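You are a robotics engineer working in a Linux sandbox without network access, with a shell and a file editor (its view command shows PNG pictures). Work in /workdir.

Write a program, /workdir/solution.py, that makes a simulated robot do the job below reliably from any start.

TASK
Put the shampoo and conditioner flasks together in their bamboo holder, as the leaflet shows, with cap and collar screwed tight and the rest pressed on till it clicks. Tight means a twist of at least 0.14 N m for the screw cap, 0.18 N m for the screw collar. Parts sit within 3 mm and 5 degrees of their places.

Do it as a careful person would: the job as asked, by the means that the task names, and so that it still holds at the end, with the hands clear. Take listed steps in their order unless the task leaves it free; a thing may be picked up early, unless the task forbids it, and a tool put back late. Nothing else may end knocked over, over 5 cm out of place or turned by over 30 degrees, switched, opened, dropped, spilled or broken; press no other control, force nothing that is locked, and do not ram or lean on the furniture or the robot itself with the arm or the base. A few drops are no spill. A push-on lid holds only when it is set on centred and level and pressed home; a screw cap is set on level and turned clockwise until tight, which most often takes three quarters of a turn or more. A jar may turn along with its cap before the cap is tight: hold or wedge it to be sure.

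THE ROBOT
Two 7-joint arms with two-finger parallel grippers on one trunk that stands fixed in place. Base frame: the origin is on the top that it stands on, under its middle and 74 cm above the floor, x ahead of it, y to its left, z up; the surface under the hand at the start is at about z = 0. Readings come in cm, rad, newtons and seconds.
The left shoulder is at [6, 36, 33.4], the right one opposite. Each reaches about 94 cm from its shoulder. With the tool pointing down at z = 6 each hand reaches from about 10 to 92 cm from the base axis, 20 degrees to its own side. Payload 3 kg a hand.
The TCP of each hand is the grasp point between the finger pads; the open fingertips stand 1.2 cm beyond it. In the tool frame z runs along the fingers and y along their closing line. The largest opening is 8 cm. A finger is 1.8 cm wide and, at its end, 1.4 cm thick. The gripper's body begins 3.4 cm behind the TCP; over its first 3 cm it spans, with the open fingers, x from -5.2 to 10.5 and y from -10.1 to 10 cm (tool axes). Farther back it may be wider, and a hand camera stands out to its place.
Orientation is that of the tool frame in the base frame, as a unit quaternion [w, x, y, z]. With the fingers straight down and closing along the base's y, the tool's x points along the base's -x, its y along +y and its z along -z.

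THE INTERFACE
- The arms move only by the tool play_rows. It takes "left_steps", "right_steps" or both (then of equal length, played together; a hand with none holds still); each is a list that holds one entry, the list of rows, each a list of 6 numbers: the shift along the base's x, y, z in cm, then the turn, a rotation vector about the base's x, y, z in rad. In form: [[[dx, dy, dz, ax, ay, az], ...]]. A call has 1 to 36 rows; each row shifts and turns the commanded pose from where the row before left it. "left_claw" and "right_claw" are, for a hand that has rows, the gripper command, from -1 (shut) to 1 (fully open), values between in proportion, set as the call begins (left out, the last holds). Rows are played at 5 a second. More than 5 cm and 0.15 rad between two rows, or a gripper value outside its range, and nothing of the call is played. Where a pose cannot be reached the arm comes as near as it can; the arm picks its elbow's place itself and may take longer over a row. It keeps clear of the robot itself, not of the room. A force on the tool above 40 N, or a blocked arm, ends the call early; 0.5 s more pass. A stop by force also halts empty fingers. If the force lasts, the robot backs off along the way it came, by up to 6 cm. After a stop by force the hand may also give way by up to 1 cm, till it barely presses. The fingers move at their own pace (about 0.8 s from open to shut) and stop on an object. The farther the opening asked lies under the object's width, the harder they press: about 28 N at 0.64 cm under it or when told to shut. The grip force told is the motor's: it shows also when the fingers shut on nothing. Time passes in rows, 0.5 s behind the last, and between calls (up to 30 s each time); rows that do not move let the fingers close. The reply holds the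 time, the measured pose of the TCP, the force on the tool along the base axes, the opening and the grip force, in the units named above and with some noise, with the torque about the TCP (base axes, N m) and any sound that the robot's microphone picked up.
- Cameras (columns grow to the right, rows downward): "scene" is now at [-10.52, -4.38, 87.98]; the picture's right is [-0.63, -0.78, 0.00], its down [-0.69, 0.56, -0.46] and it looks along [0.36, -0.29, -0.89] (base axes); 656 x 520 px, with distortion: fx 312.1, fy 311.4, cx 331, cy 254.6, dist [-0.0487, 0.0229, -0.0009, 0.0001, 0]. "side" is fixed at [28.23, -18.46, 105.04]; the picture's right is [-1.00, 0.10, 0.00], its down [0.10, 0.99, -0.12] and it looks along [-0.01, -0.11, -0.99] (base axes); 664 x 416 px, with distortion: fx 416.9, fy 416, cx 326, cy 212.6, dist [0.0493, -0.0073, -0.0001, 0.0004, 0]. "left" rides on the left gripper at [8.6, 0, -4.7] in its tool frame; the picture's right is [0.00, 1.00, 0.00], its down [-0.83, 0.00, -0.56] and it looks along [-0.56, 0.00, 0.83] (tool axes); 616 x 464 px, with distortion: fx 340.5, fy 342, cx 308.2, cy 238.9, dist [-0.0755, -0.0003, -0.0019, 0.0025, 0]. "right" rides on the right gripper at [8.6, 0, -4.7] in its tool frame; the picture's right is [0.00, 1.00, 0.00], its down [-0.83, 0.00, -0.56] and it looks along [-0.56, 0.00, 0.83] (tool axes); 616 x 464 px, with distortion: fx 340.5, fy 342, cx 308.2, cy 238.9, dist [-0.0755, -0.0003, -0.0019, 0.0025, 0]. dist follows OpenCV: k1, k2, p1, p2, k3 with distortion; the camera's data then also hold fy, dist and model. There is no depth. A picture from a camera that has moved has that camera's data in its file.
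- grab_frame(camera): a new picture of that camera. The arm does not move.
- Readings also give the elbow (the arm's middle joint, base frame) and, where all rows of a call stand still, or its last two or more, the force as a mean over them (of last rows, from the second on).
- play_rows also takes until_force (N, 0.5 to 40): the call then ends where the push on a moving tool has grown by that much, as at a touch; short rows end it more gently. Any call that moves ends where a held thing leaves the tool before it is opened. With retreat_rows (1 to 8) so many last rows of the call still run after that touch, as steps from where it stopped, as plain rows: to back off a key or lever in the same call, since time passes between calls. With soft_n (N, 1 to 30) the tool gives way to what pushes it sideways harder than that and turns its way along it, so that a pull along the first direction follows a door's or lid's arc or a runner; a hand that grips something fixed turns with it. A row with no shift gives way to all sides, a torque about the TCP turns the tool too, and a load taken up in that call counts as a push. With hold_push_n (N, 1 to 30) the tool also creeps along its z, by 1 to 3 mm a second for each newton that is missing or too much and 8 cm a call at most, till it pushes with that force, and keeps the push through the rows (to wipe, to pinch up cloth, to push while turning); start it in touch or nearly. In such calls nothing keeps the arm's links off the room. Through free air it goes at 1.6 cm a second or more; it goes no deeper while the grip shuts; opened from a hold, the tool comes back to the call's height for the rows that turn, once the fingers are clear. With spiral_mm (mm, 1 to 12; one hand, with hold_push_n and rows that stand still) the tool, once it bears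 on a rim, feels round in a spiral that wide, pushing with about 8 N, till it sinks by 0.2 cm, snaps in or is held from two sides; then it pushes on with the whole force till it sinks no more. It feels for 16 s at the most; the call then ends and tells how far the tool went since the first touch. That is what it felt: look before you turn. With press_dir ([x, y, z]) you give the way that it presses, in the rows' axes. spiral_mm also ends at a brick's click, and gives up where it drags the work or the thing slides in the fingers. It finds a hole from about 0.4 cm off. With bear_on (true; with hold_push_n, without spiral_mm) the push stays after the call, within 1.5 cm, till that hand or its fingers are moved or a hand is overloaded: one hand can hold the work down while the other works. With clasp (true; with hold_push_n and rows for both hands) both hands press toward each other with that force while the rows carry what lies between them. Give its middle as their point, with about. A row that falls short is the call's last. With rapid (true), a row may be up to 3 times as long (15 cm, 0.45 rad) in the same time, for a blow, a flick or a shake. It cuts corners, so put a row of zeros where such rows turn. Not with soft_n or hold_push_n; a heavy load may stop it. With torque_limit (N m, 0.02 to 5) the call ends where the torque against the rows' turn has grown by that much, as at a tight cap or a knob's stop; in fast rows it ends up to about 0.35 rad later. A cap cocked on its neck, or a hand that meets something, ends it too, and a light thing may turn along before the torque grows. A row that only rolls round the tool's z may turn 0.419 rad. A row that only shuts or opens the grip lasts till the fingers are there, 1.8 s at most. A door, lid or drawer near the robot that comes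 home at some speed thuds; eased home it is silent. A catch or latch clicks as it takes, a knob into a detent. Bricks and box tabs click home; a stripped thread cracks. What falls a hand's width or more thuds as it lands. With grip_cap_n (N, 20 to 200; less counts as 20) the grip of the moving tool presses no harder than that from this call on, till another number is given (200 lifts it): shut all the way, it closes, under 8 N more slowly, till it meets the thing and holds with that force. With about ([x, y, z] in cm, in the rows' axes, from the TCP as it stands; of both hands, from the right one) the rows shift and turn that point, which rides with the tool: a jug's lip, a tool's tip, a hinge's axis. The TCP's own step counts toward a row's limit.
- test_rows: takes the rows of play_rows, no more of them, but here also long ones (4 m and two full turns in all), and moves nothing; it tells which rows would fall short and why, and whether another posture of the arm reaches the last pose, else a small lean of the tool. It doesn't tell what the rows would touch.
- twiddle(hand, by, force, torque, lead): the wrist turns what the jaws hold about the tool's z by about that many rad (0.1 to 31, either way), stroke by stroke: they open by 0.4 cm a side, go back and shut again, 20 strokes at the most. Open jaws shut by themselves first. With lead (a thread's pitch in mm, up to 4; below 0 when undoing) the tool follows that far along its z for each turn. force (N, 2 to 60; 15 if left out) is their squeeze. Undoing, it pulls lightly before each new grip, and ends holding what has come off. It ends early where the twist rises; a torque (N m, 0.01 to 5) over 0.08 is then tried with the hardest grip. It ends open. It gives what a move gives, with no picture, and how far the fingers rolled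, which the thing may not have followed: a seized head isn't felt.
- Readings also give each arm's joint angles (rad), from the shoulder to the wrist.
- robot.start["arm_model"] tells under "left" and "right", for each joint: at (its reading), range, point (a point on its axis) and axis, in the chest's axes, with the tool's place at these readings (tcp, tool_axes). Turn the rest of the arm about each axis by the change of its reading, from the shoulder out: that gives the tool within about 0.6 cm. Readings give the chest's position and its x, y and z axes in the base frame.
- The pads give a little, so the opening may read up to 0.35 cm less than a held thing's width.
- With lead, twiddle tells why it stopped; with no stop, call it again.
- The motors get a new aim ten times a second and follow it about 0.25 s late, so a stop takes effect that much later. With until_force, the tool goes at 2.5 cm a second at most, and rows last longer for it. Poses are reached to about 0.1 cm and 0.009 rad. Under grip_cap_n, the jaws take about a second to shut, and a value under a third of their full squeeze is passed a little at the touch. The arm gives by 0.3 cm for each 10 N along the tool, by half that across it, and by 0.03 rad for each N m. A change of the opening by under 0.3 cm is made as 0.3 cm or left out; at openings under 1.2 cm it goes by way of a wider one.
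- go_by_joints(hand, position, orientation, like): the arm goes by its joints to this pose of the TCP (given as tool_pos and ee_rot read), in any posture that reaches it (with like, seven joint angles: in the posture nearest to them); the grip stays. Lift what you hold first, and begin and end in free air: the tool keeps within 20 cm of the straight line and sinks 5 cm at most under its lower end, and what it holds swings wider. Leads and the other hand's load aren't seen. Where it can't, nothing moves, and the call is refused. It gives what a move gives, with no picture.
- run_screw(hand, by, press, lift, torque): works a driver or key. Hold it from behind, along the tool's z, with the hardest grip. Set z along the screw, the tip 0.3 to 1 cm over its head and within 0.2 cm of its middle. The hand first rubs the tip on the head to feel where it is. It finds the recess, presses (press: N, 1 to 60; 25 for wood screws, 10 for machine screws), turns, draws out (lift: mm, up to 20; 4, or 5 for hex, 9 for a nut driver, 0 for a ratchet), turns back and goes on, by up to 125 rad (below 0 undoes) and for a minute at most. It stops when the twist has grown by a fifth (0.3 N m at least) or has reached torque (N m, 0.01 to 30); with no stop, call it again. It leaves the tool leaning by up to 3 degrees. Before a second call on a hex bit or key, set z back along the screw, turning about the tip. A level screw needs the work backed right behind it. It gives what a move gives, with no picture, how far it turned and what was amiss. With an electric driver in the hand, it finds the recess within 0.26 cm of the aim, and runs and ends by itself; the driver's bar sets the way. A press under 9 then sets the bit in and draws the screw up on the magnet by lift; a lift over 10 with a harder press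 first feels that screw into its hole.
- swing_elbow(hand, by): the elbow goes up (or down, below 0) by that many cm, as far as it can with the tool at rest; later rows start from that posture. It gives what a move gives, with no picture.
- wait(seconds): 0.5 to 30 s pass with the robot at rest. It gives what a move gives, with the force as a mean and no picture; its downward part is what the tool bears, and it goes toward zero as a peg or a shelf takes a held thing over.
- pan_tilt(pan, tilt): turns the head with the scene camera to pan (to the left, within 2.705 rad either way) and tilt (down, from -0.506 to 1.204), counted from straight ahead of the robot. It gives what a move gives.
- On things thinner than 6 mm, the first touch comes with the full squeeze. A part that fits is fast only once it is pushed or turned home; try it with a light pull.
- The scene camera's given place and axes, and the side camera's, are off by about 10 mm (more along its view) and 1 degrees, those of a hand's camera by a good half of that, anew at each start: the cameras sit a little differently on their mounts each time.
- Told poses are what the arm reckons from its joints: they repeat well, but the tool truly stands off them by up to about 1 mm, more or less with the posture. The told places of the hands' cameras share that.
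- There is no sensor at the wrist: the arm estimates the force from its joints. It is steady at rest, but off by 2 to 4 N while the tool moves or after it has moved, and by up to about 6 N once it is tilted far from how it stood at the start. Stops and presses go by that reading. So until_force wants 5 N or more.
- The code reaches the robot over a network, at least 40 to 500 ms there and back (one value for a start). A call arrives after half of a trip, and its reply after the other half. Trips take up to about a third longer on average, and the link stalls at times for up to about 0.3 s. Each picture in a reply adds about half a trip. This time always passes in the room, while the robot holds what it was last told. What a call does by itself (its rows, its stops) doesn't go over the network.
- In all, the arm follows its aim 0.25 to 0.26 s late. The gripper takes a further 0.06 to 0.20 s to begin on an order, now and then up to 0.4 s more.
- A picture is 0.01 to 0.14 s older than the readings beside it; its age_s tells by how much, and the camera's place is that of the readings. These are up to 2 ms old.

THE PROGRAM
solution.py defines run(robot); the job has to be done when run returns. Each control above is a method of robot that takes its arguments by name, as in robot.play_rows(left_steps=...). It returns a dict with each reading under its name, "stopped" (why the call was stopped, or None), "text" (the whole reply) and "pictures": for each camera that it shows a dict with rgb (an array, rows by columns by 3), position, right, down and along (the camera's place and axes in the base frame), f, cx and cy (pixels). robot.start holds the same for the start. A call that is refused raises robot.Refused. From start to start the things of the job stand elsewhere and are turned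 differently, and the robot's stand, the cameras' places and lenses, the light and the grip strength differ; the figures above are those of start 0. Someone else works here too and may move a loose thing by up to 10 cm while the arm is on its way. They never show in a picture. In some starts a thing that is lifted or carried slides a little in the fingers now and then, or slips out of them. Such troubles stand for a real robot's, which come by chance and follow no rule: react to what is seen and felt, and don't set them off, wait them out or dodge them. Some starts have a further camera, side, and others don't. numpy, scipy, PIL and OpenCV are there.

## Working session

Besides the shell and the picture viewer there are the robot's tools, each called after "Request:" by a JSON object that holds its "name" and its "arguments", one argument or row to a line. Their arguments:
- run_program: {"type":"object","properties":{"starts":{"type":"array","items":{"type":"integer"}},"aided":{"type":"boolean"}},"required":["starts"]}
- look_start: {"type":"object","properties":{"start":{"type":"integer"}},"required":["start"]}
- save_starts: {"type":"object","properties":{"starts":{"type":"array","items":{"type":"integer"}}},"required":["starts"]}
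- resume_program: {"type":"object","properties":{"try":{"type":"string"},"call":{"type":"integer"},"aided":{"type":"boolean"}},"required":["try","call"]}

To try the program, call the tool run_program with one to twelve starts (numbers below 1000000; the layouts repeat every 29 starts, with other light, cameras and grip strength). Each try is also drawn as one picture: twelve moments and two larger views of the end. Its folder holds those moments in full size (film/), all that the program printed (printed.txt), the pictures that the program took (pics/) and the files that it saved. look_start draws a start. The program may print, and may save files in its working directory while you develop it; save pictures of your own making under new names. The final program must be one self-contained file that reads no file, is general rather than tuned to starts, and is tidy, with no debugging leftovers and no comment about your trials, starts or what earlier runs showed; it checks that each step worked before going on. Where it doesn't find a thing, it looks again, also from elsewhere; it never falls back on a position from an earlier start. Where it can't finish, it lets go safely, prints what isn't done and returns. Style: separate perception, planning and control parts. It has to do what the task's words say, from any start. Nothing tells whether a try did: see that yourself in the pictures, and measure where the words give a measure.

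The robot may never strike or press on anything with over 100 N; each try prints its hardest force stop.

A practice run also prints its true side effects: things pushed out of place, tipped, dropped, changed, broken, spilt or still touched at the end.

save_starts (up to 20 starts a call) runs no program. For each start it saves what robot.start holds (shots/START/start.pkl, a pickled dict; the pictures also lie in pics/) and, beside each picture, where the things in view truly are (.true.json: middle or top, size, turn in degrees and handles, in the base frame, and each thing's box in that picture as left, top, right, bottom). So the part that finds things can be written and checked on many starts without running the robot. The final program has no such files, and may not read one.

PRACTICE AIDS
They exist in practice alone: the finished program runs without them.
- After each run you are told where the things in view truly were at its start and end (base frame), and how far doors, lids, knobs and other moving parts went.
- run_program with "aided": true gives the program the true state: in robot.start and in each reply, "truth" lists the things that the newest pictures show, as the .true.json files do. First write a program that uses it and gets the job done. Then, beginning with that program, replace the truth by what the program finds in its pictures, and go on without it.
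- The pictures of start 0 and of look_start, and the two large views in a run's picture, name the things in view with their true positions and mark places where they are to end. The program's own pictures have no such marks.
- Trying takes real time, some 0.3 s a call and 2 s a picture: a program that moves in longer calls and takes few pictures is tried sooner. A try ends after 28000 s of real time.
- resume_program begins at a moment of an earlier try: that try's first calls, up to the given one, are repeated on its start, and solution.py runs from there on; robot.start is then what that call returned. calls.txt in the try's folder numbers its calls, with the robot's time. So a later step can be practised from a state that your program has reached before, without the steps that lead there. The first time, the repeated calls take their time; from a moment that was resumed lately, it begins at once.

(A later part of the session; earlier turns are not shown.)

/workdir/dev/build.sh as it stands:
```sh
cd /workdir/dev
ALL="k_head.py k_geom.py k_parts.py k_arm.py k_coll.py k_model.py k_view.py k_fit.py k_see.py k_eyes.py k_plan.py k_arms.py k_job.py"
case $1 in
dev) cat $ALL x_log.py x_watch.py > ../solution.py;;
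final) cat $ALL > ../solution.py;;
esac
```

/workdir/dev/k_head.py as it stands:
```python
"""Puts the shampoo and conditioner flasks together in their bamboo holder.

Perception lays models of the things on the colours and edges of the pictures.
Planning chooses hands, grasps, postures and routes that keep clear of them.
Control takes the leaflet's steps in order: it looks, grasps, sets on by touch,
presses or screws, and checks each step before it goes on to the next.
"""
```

```bash
cd /workdir; cat dev/k_job.py
```

```text
# --------------------------------------------------------------------------
# Control: the job
# --------------------------------------------------------------------------

TRIES = 8
SEARCH_LOOKS = 30
TOUCH = 7.0         # force that counts as a touch
PRESSES = (16.0, 30.0)
THREAD_PITCH = 3.0  # mm
THREAD_RISE = 0.6   # a cap rests this far above its seat before it is turned
SEATED = 0.28       # a part this near its seat's height is home


class Job:
    def __init__(self, robot):
        self.arms, self.world = Arms(robot), World()
        self.eyes, self.planner = Eyes(self.world), None
        self.hand = None                    # the hand at work
        self.parked = {}                    # hand: posture
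        self.bound_for = None               # the hand and posture last travelled to
        self.held, self.grasp = None, None
        self.done, self.fast = [], set()    # fast: parts that have clicked, or have been turned tight

    # ---- getting about

    def spheres(self, hand):
        carrying = self.held and hand == self.hand
        return tool_spheres(self.arms.opening(hand), load_spheres(self.held, inverse(self.grasp.tool)) if carrying else None)

    def travel(self, hand, posture):
        solids = self.planner.solids([self.held]) + self.planner.unknown_solids()
        space, self.bound_for = Space(hand, solids, self.arms.joints(other_hand(hand))), (hand, posture)
        route = plan_route(space, self.arms.joints(hand), posture, self.spheres(hand))
        if route is None:
            raise Blocked(f"no clear route for the {hand} arm")
        self.parked.pop(hand, None)
        for waypoint in route:
            if self.held and hand == self.hand:
                self.arms.glide(hand, waypoint)
                self.check_hold()
            else:
                self.arms.swing(hand, waypoint)

    def park(self, hand, posture):
        if hand not in self.parked:
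            self.travel(hand, self.planner.ready(hand))
        self.travel(hand, posture)
        self.parked[hand] = posture

    def use(self, hand, work=None):
        """Makes this the hand at work, with the other arm out of the way of the work."""
        idle = other_hand(hand)
        posture = self.planner.parked(idle, work)
        if idle not in self.parked or (posture is not self.planner.parked(idle) and (posture != self.parked[idle]).any()):
            self.park(idle, posture)
        self.hand = hand
        if hand in self.parked:
            self.travel(hand, self.planner.ready(hand))

    def back_off(self, distance=APPROACH):
        self.arms.line(self.hand, backed(self.arms.tool(self.hand), distance))

    # ---- looking

    def see(self, camera=None):
        camera = camera or self.hand
        picture = self.arms.picture(camera)
        if self.held:
            self.world.poses[self.held] = self.arms.tool(self.hand) @ inverse(self.grasp.tool)
        joints = {hand: self.arms.joints(hand) for hand in HANDS}
        hold = (self.arms.tool(camera), self.arms.opening(camera)) if camera in HANDS else (None, None)
        return self.eyes.view(camera, picture, joints, *hold)

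    def look_at(self, target, distance, used):
        """A picture of a point from a side that none of the used tool poses had; None if there is no such view."""
        reach = self.planner.view(self.hand, target, distance, self.spheres(self.hand), used, self.arms.joints(self.hand))
        if reach is None:
            return None
        used.append(reach.tool)
        self.travel(self.hand, reach.posture)
        return self.see()

    def find_leaflet(self):
        """The leaflet tells on which side the wall is, so it is looked for before the arms swing."""
        pan, tilt = self.arms.state["head pan, tilt"]
        for turned in (0, 0.5, -0.5, 1.1, -1.1):
            if turned:
                self.arms.call("pan_tilt", pan=pan + turned, tilt=tilt - 0.1)
            if self.eyes.discover(self.see("scene"), [LEAFLET]):
                return
        raise Failure("the leaflet is nowhere to be seen")

    def find_missing(self):
        """Looks about, from ever other places, until it is known where every thing is."""
        used, seen, checked, idle = [], [], [], 0
        while len(seen) < SEARCH_LOOKS:
            if self.hand not in self.eyes.mounts and HOLDER not in self.world.missing():
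                self.calibrate()
            missing = self.world.missing(self.held)
            unsure = [name for name in sorted(self.world.unsure) if checked.count(name) < 4]
            if not missing and not unsure:
                self.world.unsure.clear()
                return
            self.rise()
            if unsure and (not missing or len(seen) > 3):
                checked.append(unsure[0])
                view = self.look_at(self.planner.telling_spot(unsure[0]), 30, used)
            else:
                target, distance = self.planner.search_spot(missing[0], seen)
                view = self.look_at(target, distance, used)
                seen.append((target, view))
            if view is not None:
                self.eyes.review(view, None, self.held)
            idle = 0 if missing != self.world.missing(self.held) or set(unsure) - self.world.unsure else idle + 1
            if idle % 3 == 2 and not self.held:
                self.use(other_hand(self.hand))
        raise Failure(f"the {missing[0]} is nowhere to be seen")

    def rise(self):
        """Takes the hand up above whatever may stand unseen on the table."""
        tool = self.arms.tool(self.hand)
        lowest = (placed_spheres(tool, self.spheres(self.hand))[:, 2] - self.spheres(self.hand)[:, 3]).min()
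        for target in (shifted(tool, (UNKNOWN_HEIGHT + 1 - lowest) * UP), backed(tool, 6)) if lowest < UNKNOWN_HEIGHT else ():
            way = follow(self.hand, self.arms.joints(self.hand), target)
            if way is not None and self.planner.space(self.hand, [self.held]).full_gap(way, self.spheres(self.hand)).min() > 0.3:
                self.arms.line(self.hand, target)
                return

    def calibrate(self):
        """Finds how the working hand's camera sits on its mount, from views all round the holder."""
        views, used = [], []
        for distance in (38, 27, 33, 24, 30, 36):
            if len(views) >= 4 and self.eyes.calibrate(views):
                return
            view = self.look_at(middle_of(HOLDER, self.world.poses[HOLDER]), distance, used)
            if view is not None:
                self.eyes.review(view)
                views.append(view)
            if HOLDER in self.world.lost:
                raise Setback("the holder is not where it was")
        if not self.eyes.calibrate(views):
            raise Setback(f"the {self.hand} camera could not be calibrated")

    def prepare(self, hand, work=None):
        self.use(hand, work)
        if hand not in self.eyes.mounts:
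            self.calibrate()
            return False
        return True

    def survey(self):
        self.arms.raise_both(12)
        self.find_leaflet()
        self.planner = Planner(self.world)
        self.travel(self.planner.wall_hand, self.planner.ready(self.planner.wall_hand))
        self.use(self.planner.wall_hand)
        self.eyes.discover(self.see("scene"), [HOLDER])

    # ---- taking things up and putting them down

    def sight(self, name, strict=False):
        """Measures where a thing is now. Plans no longer hold if it, or one near it, has been moved."""
        view, before = self.see(), self.world.poses[name]
        moved = self.eyes.review(view, name, self.held, strict)
        gap = pose_gap(before, self.world.poses[name])
        return view, not moved and np.linalg.norm(gap[:3]) < 1.5 and np.linalg.norm(gap[3:]) < 0.25

    def close_in(self, aim):
        """Moves the open fingers slowly round a thing; draws back if they meet something on the way."""
        try:
            self.arms.move(self.hand, aim, 0.5, until_force=2 * TOUCH)
        except Blocked:
            self.back_off()
            raise

    def take(self, transfer):
        """Closes the fingers on a thing."""
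        name, hand, grasp, arms = transfer.name, self.hand, transfer.grasp, self.arms
        arms.grip(hand, grasp.opening)
        self.travel(hand, transfer.pick.posture)
        aim = transfer.pick.tool
        for last in (False, True):
            if not self.sight(name, strict=not last and name != HOLDER)[1]:
                if last:
                    self.back_off()
                raise Setback(f"things have moved about the {name}")
            T = self.world.poses[name]
            aim = (T if name == HOLDER else nearest_likeness(SHAPES[name], T, aim @ inverse(grasp.tool))) @ grasp.tool
            if not last:
                arms.move(hand, backed(aim, APPROACH / 2))
                self.close_in(aim)
            elif np.linalg.norm(pose_gap(arms.tool(hand), aim)[:2]) > 0.1:
                self.close_in(aim)
        arms.grip(hand, 0)
        if not 0.45 * min(grasp.span, 2) < arms.opening(hand) < grasp.span + 0.45:
            arms.grip(hand, grasp.opening)
            self.back_off()
            self.eyes.forget(name)
            raise Setback(f"the {name} is not in the grip as it should be")
        self.held, self.grasp = name, grasp._replace(span=arms.opening(hand))

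    def check_hold(self):
        if self.held and self.arms.opening(self.hand) < EMPTY:
            name, self.held = self.held, None
            self.world.lose(name, self.arms.tool(self.hand))
            raise Setback(f"the {name} slipped out of the fingers")

    def measure_hold(self, view):
        """Updates the grasp to how the part really sits in the fingers."""
        T = self.eyes.locate_held(view, self.held)
        if T is not None:
            self.grasp = self.grasp._replace(tool=inverse(T) @ view.tool)

    def aim_for(self, T):
        """The tool pose that brings the held part to pose T."""
        now = self.arms.tool(self.hand) @ inverse(self.grasp.tool)
        return nearest_likeness(SHAPES[self.held], T, now) @ self.grasp.tool

    def release(self):
        self.arms.grip(self.hand, max(self.grasp.opening, self.arms.opening(self.hand) + 1))
        self.held = None

    def lift(self):
        tool = self.arms.tool(self.hand)
        self.arms.line(self.hand, shifted(tool, 0.8 * UP), 0.8)
        self.check_hold()
        self.arms.line(self.hand, lifted(tool), 2)
        self.check_hold()

    def put_down(self, spot=None):
        """Stands or lays the held part on a bare spot of the table."""
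        name, hand = self.held, self.hand
        for _ in range(3):
            reach, landed = self.planner.put_down(hand, name, self.grasp, spot)
            self.travel(hand, reach.posture)
            view = self.see()
            self.measure_hold(view)
            if not self.eyes.review(view, None, name):
                break
            spot = None
        aim, landed = touch_down(name, self.grasp, reach.tool, landed)
        self.arms.move(hand, shifted(aim, 1.2 * UP), 2)
        self.arms.line(hand, shifted(aim, -0.3 * UP), 0.25, until_force=TOUCH - 1)
        self.check_hold()
        self.world.put(name, landed)
        self.release()
        self.back_off()
        self.sight(name, strict=True)

    def drag(self, target):
        """Slides the held thing to a pose, barely off the table."""
        name, tool = self.held, self.arms.tool(self.hand)
        shift = (target - self.world.poses[name])[:3, 3] * [1, 1, 0]
        self.arms.line(self.hand, shifted(tool, 0.5 * UP), 0.5)
        self.arms.line(self.hand, shifted(tool, shift + 0.5 * UP), 0.5, until_force=25)
        self.arms.line(self.hand, shifted(self.arms.tool(self.hand), -0.5 * UP), 0.25)
        self.world.put(name, shifted(self.world.poses[name], (self.arms.tool(self.hand) - tool)[:3, 3] * [1, 1, 0]))
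        self.release()
        self.back_off()
        self.sight(name, strict=name != HOLDER)

    # ---- fitting

    def height_over_seat(self, step):
        return (self.arms.tool(self.hand) @ inverse(self.grasp.tool))[2, 3] - self.world.seat(step)[2, 3]

    def hover(self, step):
        """Brings the held part over its seat and measures both; tells whether that is in reach."""
        self.use(self.hand, self.world.seat(step)[:3, 3])
        for _ in range(4):
            self.find_missing()
            reach = self.planner.place(self.hand, step, self.grasp)
            if reach is None:
                return False
            self.travel(self.hand, reach.posture)
            for _ in range(3):
                view, unmoved = self.sight(step.base)
                if not unmoved:
                    break
                self.measure_hold(view)
                above = shifted(self.aim_for(self.world.seat(step)), (self.world.free_height(step) + HOVER / 2) * UP)
                gap = pose_gap(self.arms.tool(self.hand), above)
                if np.linalg.norm(gap[3:]) > 0.35:
                    break
                self.arms.align(self.hand, above)
                self.check_hold()
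                if np.linalg.norm(gap[:2]) < 0.25 and np.linalg.norm(gap[3:]) < 0.05:
                    return True
        return False

    def insert(self, step, feel):
        """Lowers the held part onto its seat and presses it on; tells whether it went in."""
        arms, hand, self.arms.latched = self.arms, self.hand, False
        limit = {"set": 0.5, "press": 0.4, "screw": THREAD_RISE + 0.4}[step.fixing]
        touched = arms.line(hand, shifted(self.aim_for(self.world.seat(step)), -1.2 * UP), 0.35, until_force=TOUCH)
        self.check_hold()
        if not touched:
            self.eyes.forget(HOLDER)
            return False
        if feel and self.height_over_seat(step) > limit:
            arms.push_down(hand, 10, spiral_mm=4)
        if step.fixing == "press":
            self.press_home()
        elif self.height_over_seat(step) > limit:
            arms.push_down(hand, 10)
        self.check_hold()
        return arms.latched or self.height_over_seat(step) < limit

    def press_home(self):
        for force in PRESSES:
            if not self.arms.latched:
                self.arms.push_down(self.hand, force)

    def leave(self, step):
        """Draws the hand back from a seated part, and notes whether that has clicked and stayed home."""
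        self.back_off()
        if self.arms.latched:
            self.fast.add(step.name)

    def fit(self, step):
        """Puts the held part on its seat and lets go of it."""
        for attempt in range(3):
            if not self.hover(step):
                break
            above = self.arms.tool(self.hand)
            if self.insert(step, feel=attempt > 0):
                self.release()
                self.world.fix(step)
                self.fast.discard(step.name)
                if step.fixing == "screw":
                    self.screw(step)
                self.leave(step)
                return
            self.arms.line(self.hand, shifted(self.arms.tool(self.hand), (above[2, 3] + 1 - self.arms.tool(self.hand)[2, 3]) * UP), 1)
        raise Setback(f"the {step.name} did not go on")

    def screw(self, step, rise=THREAD_RISE):
        """Turns a cap that lies on its thread, between the open fingers, until it is tight."""
        for _ in range(3):
            upright = self.world.seat(step) @ pose([0, 0, step.grip + rise], tool_down(0))
            heading = heading_of(self.arms.tool(self.hand)) - heading_of(upright)
            self.arms.align(self.hand, pose(upright[:3, 3], yawed(heading) @ upright[:3, :3]))
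            reply = self.arms.call("twiddle", hand=self.hand, by=15, force=20, torque=step.twist, lead=THREAD_PITCH)
            if "rose to the torque" in (reply["stopped"] or ""):
                self.fast.add(step.name)
                return
            rise = THREAD_RISE / 2

    def return_to(self, step, plan, opening):
        """Brings a hand back over a seated part; gives the tool pose at the part. plan(hand) gives a reach or None."""
        hand = next((hand for hand in (self.hand, other_hand(self.hand)) if plan(hand)), None)
        if hand is None:
            raise Failure(f"the {step.name} is out of reach on its seat")
        self.prepare(hand, self.world.seat(step)[:3, 3])
        reach, before = plan(hand), self.world.seat(step)
        self.arms.grip(hand, opening)
        if reach is not None:
            self.travel(hand, reach.posture)
        if reach is None or not self.sight(step.base)[1]:
            raise Setback(f"things have moved about the {step.base}")
        return shifted(reach.tool, (self.world.seat(step) - before)[:3, 3])

    def press_again(self, step):
        """Presses a seated part home with the shut fingertips."""
        top = self.return_to(step, lambda hand: self.planner.press(hand, step, self.arms.joints(hand)), 0)
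        self.arms.move(self.hand, backed(top, 2))
        self.arms.latched = False
        self.arms.line(self.hand, backed(top, -0.5), 0.3, until_force=TOUCH)
        self.press_home()
        if not self.arms.latched:
            self.arms.line(self.hand, backed(self.arms.tool(self.hand), -0.5), 0.05, until_force=5)
        self.leave(step)
        self.arms.grip(self.hand, WIDEST)

    def screw_again(self, step, rise):
        """Takes hold of a cap once more; one that stopped too high is eased back before it is turned on."""
        grasp = fitting_grasps(step)[0]
        aim = shifted(self.return_to(step, lambda hand: self.planner.place(hand, step, grasp), grasp.opening), rise * UP)
        self.arms.move(self.hand, backed(aim, 4))
        self.close_in(aim)
        if step.name in self.fast:
            self.fast.remove(step.name)
            self.arms.call("twiddle", hand=self.hand, by=-3, force=20)
            self.arms.grip(self.hand, grasp.opening)
        self.screw(step, rise)
        self.back_off()

    def confirm(self, step):
        """Looks whether a part is home, and presses or turns it again if it is not."""
        used = []
        for attempt in range(4):
            rise = self.eyes.rise_on_seat(self.see(), step)
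            for distance in (22, 26) if rise is None else ():
                view = self.look_at(self.world.seat(step)[:3, 3], distance, used)
                rise = rise if rise is not None or view is None else self.eyes.rise_on_seat(view, step)
            if rise is None:
                self.world.lose(step.name, self.world.seat(step))
                raise Setback(f"the {step.name} is not on its seat")
            fast, pressed = step.name in self.fast, step.fixing == "press"
            if (fast or step.fixing == "set" or (pressed and attempt > 0)) and rise < SEATED * (2 if fast and pressed else 1):
                self.done.append(step.name)
                return
            if step.fixing == "screw":
                self.screw_again(step, min(rise, 2 * THREAD_RISE))
            else:
                self.press_again(step)
        raise Failure(f"the {step.name} does not go home")

    # ---- the whole

    def carry_out(self, transfer):
        if not self.prepare(transfer.hand, self.world.poses[transfer.name][:3, 3]):
            return
        self.take(transfer)
        if transfer.dragged:
            self.drag(transfer.spot)
            return
        self.lift()
        if transfer.spot is None:
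            self.fit(next(step for step in STEPS if step.name == transfer.name))
        else:
            self.put_down(transfer.spot)

    def advance(self, step):
        """Does the next thing that a step needs."""
        if self.held:
            self.put_down()
        self.find_missing()
        if step.name in self.world.bases:
            self.confirm(step)
            return
        move = None if self.world.bases else self.planner.early_move(self.hand)
        move = move or self.planner.transfer(step, self.hand)
        if move is None:
            raise Failure(f"there is no way to bring the {step.name} to its seat")
        self.carry_out(move)

    def work(self):
        self.survey()
        for step in STEPS:
            setbacks = 0
            for _ in range(3 * TRIES):
                try:
                    self.advance(step)
                except Setback as setback:
                    setbacks += 1
                    print(f"{step.name}: {setback}")
                    if isinstance(setback, Blocked):
                        self.planner.shunned[self.bound_for[0]].append(self.bound_for[1])
                    with contextlib.suppress(Setback):
                        self.check_hold()
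                if step.name in self.done or setbacks == TRIES:
                    break
            if step.name not in self.done:
                raise Failure(f"the {step.name} could not be fitted")

    def withdraw(self):
        """Puts down what is held and takes the hand clear of the work."""
        if self.held:
            with contextlib.suppress(Setback, Failure, self.arms.robot.Refused):
                self.put_down()
        if self.held:
            self.arms.line(self.hand, shifted(self.arms.tool(self.hand), -40 * UP), 0.5, until_force=TOUCH)
            self.release()
            self.back_off()
        if self.hand:
            with contextlib.suppress(Setback):
                self.travel(self.hand, self.planner.ready(self.hand))


def run(robot):
    job = Job(robot)
    try:
        job.work()
    except (Failure, Setback, robot.Refused) as problem:
        print(f"Stopped: {problem}.")
    job.withdraw()
    left = [step.name for step in STEPS if step.name not in job.done]
    print("Not done: " + ", ".join(left) if left else "Both flasks are put together in their holder.")
```

```bash
cd /workdir; bash dev/build.sh dev; grep -n "truth" solution.py | head -20; cat dev/k_arms.py dev/k_eyes.py
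```

```text
2547:    extra=[l for l in r['text'].split('\n') if not l.startswith(('left','right','chest','head ','head,','t:','stopped','truth','stops so far'))]
2560:            if 'left_tool_pos' in r and (opts or r['stopped'] or 'heard' in r['text'] or 'short' in r['text'].split('truth')[0]): print(f"  #{LAST['n']} {name} {h} {opts} {_brief(r,h)}")
2583:            _dump([(n,k,r if isinstance(r,str) else {a:b for a,b in r.items() if a not in('pictures','truth','text','arm_model')}) for n,k,r in L.log],'calls.json')
2587:# dev only: records the views, and prints how perception compares with the truth where a run is aided
2589:    t=view.rec['truth'].get(name)
2590:    if t is None: return '' if not view.rec['truth'] else 'NOT IN TRUTH'
2598:        v=E['view'](s,camera,picture,joints,tool,opening); t=LAST['reply'].get('truth') or []; t=t['things'] if isinstance(t,dict) else t; w=s.world
2599:        v.rec=dict(camera=camera,picture=picture,joints=joints,opening=opening,tool=tool,truth={a['name']:a for a in t},poses=dict(w.poses),doubts=dict(w.doubts),lost=list(w.lost),bases=dict(w.bases),
2625:        v.rec['asked'].append(('rise',step.name)); z=E['rise_on_seat'](s,v,step); t=v.rec['truth'].get(step.name)


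# --------------------------------------------------------------------------
# Control: single moves of the arms
# --------------------------------------------------------------------------

EMPTY = 0.4     # an opening under this holds nothing


class Setback(Exception):
    """Something did not go as planned; the step is worth another try."""


class Blocked(Setback):
    """An arm did not get where it was sent."""


class Failure(Exception):
    """The job cannot be finished."""


def rows_between(A, B, stride):
    gap = pose_gap(A, B)
    count = max(1, math.ceil(max(np.linalg.norm(gap[:3]) / stride, np.linalg.norm(gap[3:]) / 0.14)))
    return [gap / count] * count


class Arms:
    def __init__(self, robot):
        self.robot, self.state = robot, robot.start
        self.latched = False    # whether the last sound was that of a part clicking home, not of one coming off

    def call(self, control, **arguments):
        reply = getattr(self.robot, control)(**arguments)
        if "left_tool_pos" in reply:
            self.state = reply
        for sound in re.findall("snap|click|pop", " ".join(re.findall("heard:.*", reply.get("text", "")))):
            self.latched = sound != "pop"
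        return reply

    def joints(self, hand):
        return np.array(self.state[hand + "_joint angles"], float)

    def tool(self, hand):
        w, x, y, z = self.state[hand + "_ee_rot"]
        return pose(self.state[hand + "_tool_pos"], Rotation.from_quat([x, y, z, w]).as_matrix())

    def opening(self, hand):
        return self.state[hand + "_opening"]

    def picture(self, camera):
        return self.call("grab_frame", camera=camera)["pictures"][camera]

    def play(self, hand, rows, **options):
        """Plays rows; tells why they were stopped, or None."""
        return self.call("play_rows", **{hand + "_steps": [np.array(rows, float).tolist()]}, **options)["stopped"]

    def line(self, hand, target, stride=3.0, rest=0, **options):
        """Moves the tool straight to a pose; tells why it was stopped, or None."""
        rows = rows_between(self.tool(hand), target, stride) + [np.zeros(6)] * rest
        for first in range(0, len(rows), 36):
            stopped = self.play(hand, rows[first:first + 36], **options)
            if stopped:
                return stopped
        return None

    def move(self, hand, target, stride=3.0, **options):
        """A straight move through free air that has to arrive."""
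        stopped = self.line(hand, target, stride, **options)
        gap = pose_gap(self.tool(hand), target)
        if np.linalg.norm(gap[:3]) > 0.6 or np.linalg.norm(gap[3:]) > 0.06:
            raise Blocked(f"the {hand} hand fell short ({stopped})")

    def align(self, hand, target):
        """A straight move, corrected until the tool stands exactly at the pose."""
        self.move(hand, target, 1.5, rest=1)
        for _ in range(2):
            gap = pose_gap(self.tool(hand), target)
            if np.linalg.norm(gap[:2]) > 0.035 or np.linalg.norm(gap[3:]) > 0.008:
                self.play(hand, [gap, np.zeros(6)])

    def grip(self, hand, opening):
        self.play(hand, [np.zeros(6)], **{hand + "_claw": min(opening, WIDEST) / 4 - 1})

    def push_down(self, hand, force, rows=5, **options):
        self.play(hand, np.zeros((rows, 6)), hold_push_n=force, press_dir=[0, 0, -1], **options)

    def swing(self, hand, joints, splits=3):
        """Goes to a posture by the joints, in shorter legs if the robot finds no way in one."""
        T = tool_at(hand, joints)
        x, y, z, w = Rotation.from_matrix(T[:3, :3]).as_quat().tolist()
        try:
            stopped = self.call("go_by_joints", hand=hand, position=T[:3, 3].tolist(), orientation=[w, x, y, z],
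                                like=joints.tolist())["stopped"]
        except self.robot.Refused as refusal:
            if not splits:
                raise Blocked(f"the {hand} arm has no way ({refusal})") from None
            self.swing(hand, (self.joints(hand) + joints) / 2, splits - 1)
            self.swing(hand, joints, splits - 1)
            return
        if stopped:
            raise Blocked(f"the {hand} arm was stopped ({stopped})")

    def glide(self, hand, joints):
        """Goes to a posture as swing does, but slowly, for carrying things."""
        way = np.linspace(self.joints(hand), joints, 101)
        tools = link_frames(hand, way)[:, 8]
        effort = np.linalg.norm(np.diff(tools[:, :3, 3], axis=0), axis=1) / 1.8 + np.abs(way[1] - way[0]).max() / 0.15
        marks = np.searchsorted(np.cumsum(effort), np.arange(1, effort.sum()))
        marks = [*(marks + 1), 100]
        for first in range(0, len(marks), 10):
            leg = marks[first:first + 10]
            poses = [self.tool(hand), *tools[leg]]
            stopped = self.play(hand, [row for a, b in zip(poses, poses[1:]) for row in rows_between(a, b, 4)][:36])
            if stopped and self.opening(hand) < EMPTY:
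                return
            if stopped or np.abs(self.joints(hand) - way[leg[-1]]).max() > (0.15 if leg[-1] == 100 else 0.35):
                self.swing(hand, way[leg[-1]])

    def raise_both(self, height):
        rows = [[[0, 0, height / 4, 0, 0, 0]] * 4]
        self.call("play_rows", left_steps=rows, right_steps=rows)


# --------------------------------------------------------------------------
# Perception: keeping what is known of the things up to date
# --------------------------------------------------------------------------

FOUND = 0.95        # least merit of a thing that is newly found
PRESENT = 0.6       # least merit of one that is where it was expected
GLIMPSED = 0.3      # and of one that is known to be there, but is seen badly
MOVED = 1.5         # a thing this far off its place has been moved


class Eyes:
    def __init__(self, world):
        self.world, self.mounts, self.casts, self.first_views = world, {}, {}, {}
        self.vouched = set()    # things that were missed in one picture, and then found at the same place

    def view(self, camera, picture, joints, tool, opening):
        view = View(camera, picture, joints, tool, opening, self.mounts.get(camera, np.eye(4)))
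        casts = self.casts.setdefault(camera, [])
        casts += [cast for cast in [view.cast()] if cast is not None]
        view.classify(np.median(casts, 0) if casts else np.zeros(3))
        view.things = self.standing()
        return view

    def standing(self, *without):
        """The poses of the things whose places are known."""
        gone = [*self.world.lost, *without]
        gone += [part for name in gone for part in self.world.carried_by(name)]
        return {name: T for name, T in self.world.poses.items() if name not in gone}

    def riders(self, name):
        return {part: inverse(self.world.poses[name]) @ self.world.poses[part] for part in self.world.carried_by(name)}

    def error(self, view, T):
        """How far off a place may be that is read from this picture."""
        distance = np.linalg.norm(T[:3, 3] - view.eye)
        return 0.05 + 0.005 * distance if view.camera in self.mounts else 0.4 + 0.018 * distance

    def calibrate(self, views):
        """Finds how a hand's camera sits on its mount from pictures of the holder; tells whether that worked."""
        things = {name: self.world.poses[name] for name in [HOLDER] + self.world.carried_by(HOLDER)}
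        fit = best_mount(views, things) if len(views) > 2 else None
        if fit is None or fit.doubt.max() > 1 / 6 or np.median(fit.agreement) < 0.9 - 0.06 * len(views):
            return False
        self.mounts[views[0].camera] = fit.mount
        self.world.put(HOLDER, fit.poses[HOLDER], 0.15)
        for view in views:
            self.review(view)
        return True

    def forget(self, name):
        """Notes that a thing has been felt not to be at its place."""
        self.vouched.discard(name)
        self.world.lose(name)

    # ---- things on the table

    def search(self, view, name):
        """The best match of a thing anywhere on the table, if it is good enough."""
        least, seen = (0.7 * FOUND, 0.5) if name == LEAFLET else (FOUND, 0.5 if name == HOLDER else 0.7)
        found = detections(view, name, self.standing(name), self.riders(name))
        return next((match for match in found if match.merit > least and match.seen > seen), None)

    def discover(self, view, names):
        """Looks for things whose places are not known, the big ones first; lists those that it finds."""
        found = []
        for name in sorted(names, key=lambda name: -MODELS[name].radius):
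            match = self.search(view, name)
            if match is not None:
                if name in self.world.lost and apart(name, match.pose, self.world.poses[name]) < MOVED:
                    self.vouched.add(name)
                self.world.put(name, match.pose, self.error(view, match.pose))
                self.world.unsure.add(name)
                self.first_views[name] = view
                found.append(name)
                self.drop_lookalikes()
        view.things = self.standing()
        return found

    def drop_lookalikes(self):
        """Gives up finds that lie behind things found since: it was these that were seen."""
        for name in self.world.unsure & set(SHAPES):
            if matched(self.first_views[name], name, self.world.poses[name], self.standing(name)).seen < 0.45:
                self.world.lose(name)

    def tracked(self, view, name, T, freedom, pivot=None):
        """The match of a thing near a pose. The parts that sit on it speak for it, too."""
        group = {name: T, **{part: T @ X for part, X in self.riders(name).items()}}
        others = self.standing(name)
        motion = fitted(view, group, others, middle_of(name, T) if pivot is None else pivot, freedom)[0]
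        things = {**others, **{part: motion @ X for part, X in group.items()}}
        matches = {part: matched(view, part, things[part], {other: X for other, X in things.items() if other != part})
                   for part in group}
        telling = [match for part, match in matches.items() if part == name or match.seen > 0.3]
        return max(telling, key=lambda match: (max(match.merit, PRESENT), match.seen))._replace(pose=things[name])

    def check(self, view, name, wanted, strict):
        """Looks whether a thing is still at its place; one that is wanted is measured afresh."""
        T, doubt = self.world.poses[name], self.world.doubts[name]
        if not wanted and not view.shows(apply(T, MODELS[name].patches.points[:40]), self.standing(name)).mean() > 0.4:
            return True
        slack = math.hypot(doubt, self.error(view, T)) + (0.3 if wanted else 0.1)
        match = self.tracked(view, name, T, on_table(slack, min(0.15, slack / MODELS[name].radius)))
        plain = match.seen > 0.7 and view.scale(T[:3, 3]) > 6
        if plain and name in self.world.unsure and unit(view.eye - T[:3, 3]) @ unit(self.first_views[name].eye - T[:3, 3]) < 0.95:
            self.world.unsure.remove(name)
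            strict = strict or match.merit < PRESENT
        absent = match.merit < PRESENT and (strict or (plain and match.fill < 0.2))
        closer = self.error(view, T) < 0.8 * doubt and match.seen > 0.7
        rival = self.search(view, name) if absent or strict or (closer and match.merit < 1.5 * FOUND) else None
        if rival is not None and rival.merit > match.merit + 0.15:
            self.vouched.discard(name)
            self.world.put(name, rival.pose, self.error(view, rival.pose))
            return apart(name, rival.pose, T) < MOVED + 2 * doubt
        if absent and name not in self.vouched:
            self.world.lose(name)
            return False
        if match.merit > PRESENT and (wanted or closer):
            self.world.put(name, match.pose, self.error(view, T))
        return True

    def refine_leaflet(self, view):
        T, doubt = self.world.poses[LEAFLET], self.world.doubts[LEAFLET]
        if doubt > 0.6 and view.camera in self.mounts:
            motion, left = fitted(view, {LEAFLET: T}, self.standing(LEAFLET), T[:3, 3], on_table(doubt, doubt / 80))
            outline = view.outline({LEAFLET: motion @ T}, self.standing(LEAFLET))
            if left.max() < 0.25 and np.average(view.agreement(outline, 1.2)[1], weights=outline.lengths) > 0.5:
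                self.world.put(LEAFLET, motion @ T, 0.5)
                self.world.unsure.discard(LEAFLET)

    def review(self, view, subject=None, held=None, strict=False):
        """Checks the things against a picture and measures the subject; lists those that are not where they were.
        With strict, the subject counts as gone unless the picture shows it."""
        names = [HOLDER] + [step.name for step in self.world.loose() if step.name != held]
        wanted = HOLDER if subject in self.world.bases else subject
        moved = [name for name in sorted(names, key=lambda name: -MODELS[name].radius) if name in self.standing()
                 and not self.check(view, name, name == wanted, strict and name == wanted)]
        if subject in self.world.bases and HOLDER not in self.world.lost:
            self.measure_flask(view, subject)
        self.refine_leaflet(view)
        self.discover(view, [name for name in self.world.missing(held) if name not in moved])
        return moved

    # ---- things in the hand and on their seats

    def measure_flask(self, view, name):
        """Measures a flask that stands in the holder, where it has a little play."""
        seat = nearest_likeness(SHAPES[name], self.world.seat(step_of(name)), self.world.poses[name])
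        match = self.tracked(view, name, seat, np.diag([0.15, 0.15, 0.04, 0.01, 0.01, 0.02]), seat[:3, 3])
        if match.merit > GLIMPSED:
            self.world.put(name, match.pose)

    def locate_held(self, view, name):
        """The pose of the part in the fingers, between which it may have slid or turned; None if it is not made out."""
        T, (x, y, z) = self.world.poses[name], view.tool[:3, :3].T
        twist = 0.1 * abs(T[:3, 0] @ y) + 0.01
        freedom = np.array([[*0.3 * x, 0, 0, 0], [*0.05 * y, 0, 0, 0], [*0.3 * z, 0, 0, 0],
                            [0, 0, 0, *0.1 * y], [0, 0, 0, *0.015 * np.cross(y, T[:3, 2])], [0, 0, 0, *twist * T[:3, 2]]])
        match = self.tracked(view, name, T, freedom, view.tool[:3, 3])
        return match.pose if match.merit > GLIMPSED else None

    def rise_on_seat(self, view, step):
        """How far a part stands above its place on its base; None if the picture does not show it there."""
        world, name = self.world, step.name
        del world.bases[name]
        self.check(view, HOLDER, True, False)
        if step.base != HOLDER:
            self.measure_flask(view, step.base)
        world.fix(step)
        seat, play = world.seat(step), 0.15 if step.base == HOLDER else 0.06
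        match = self.tracked(view, name, seat, np.diag([play, play, 0.6, 0.012, 0.012, 0.03]))
        return (middle_of(name, match.pose) - middle_of(name, seat))[2] if match.merit > PRESENT else None
```

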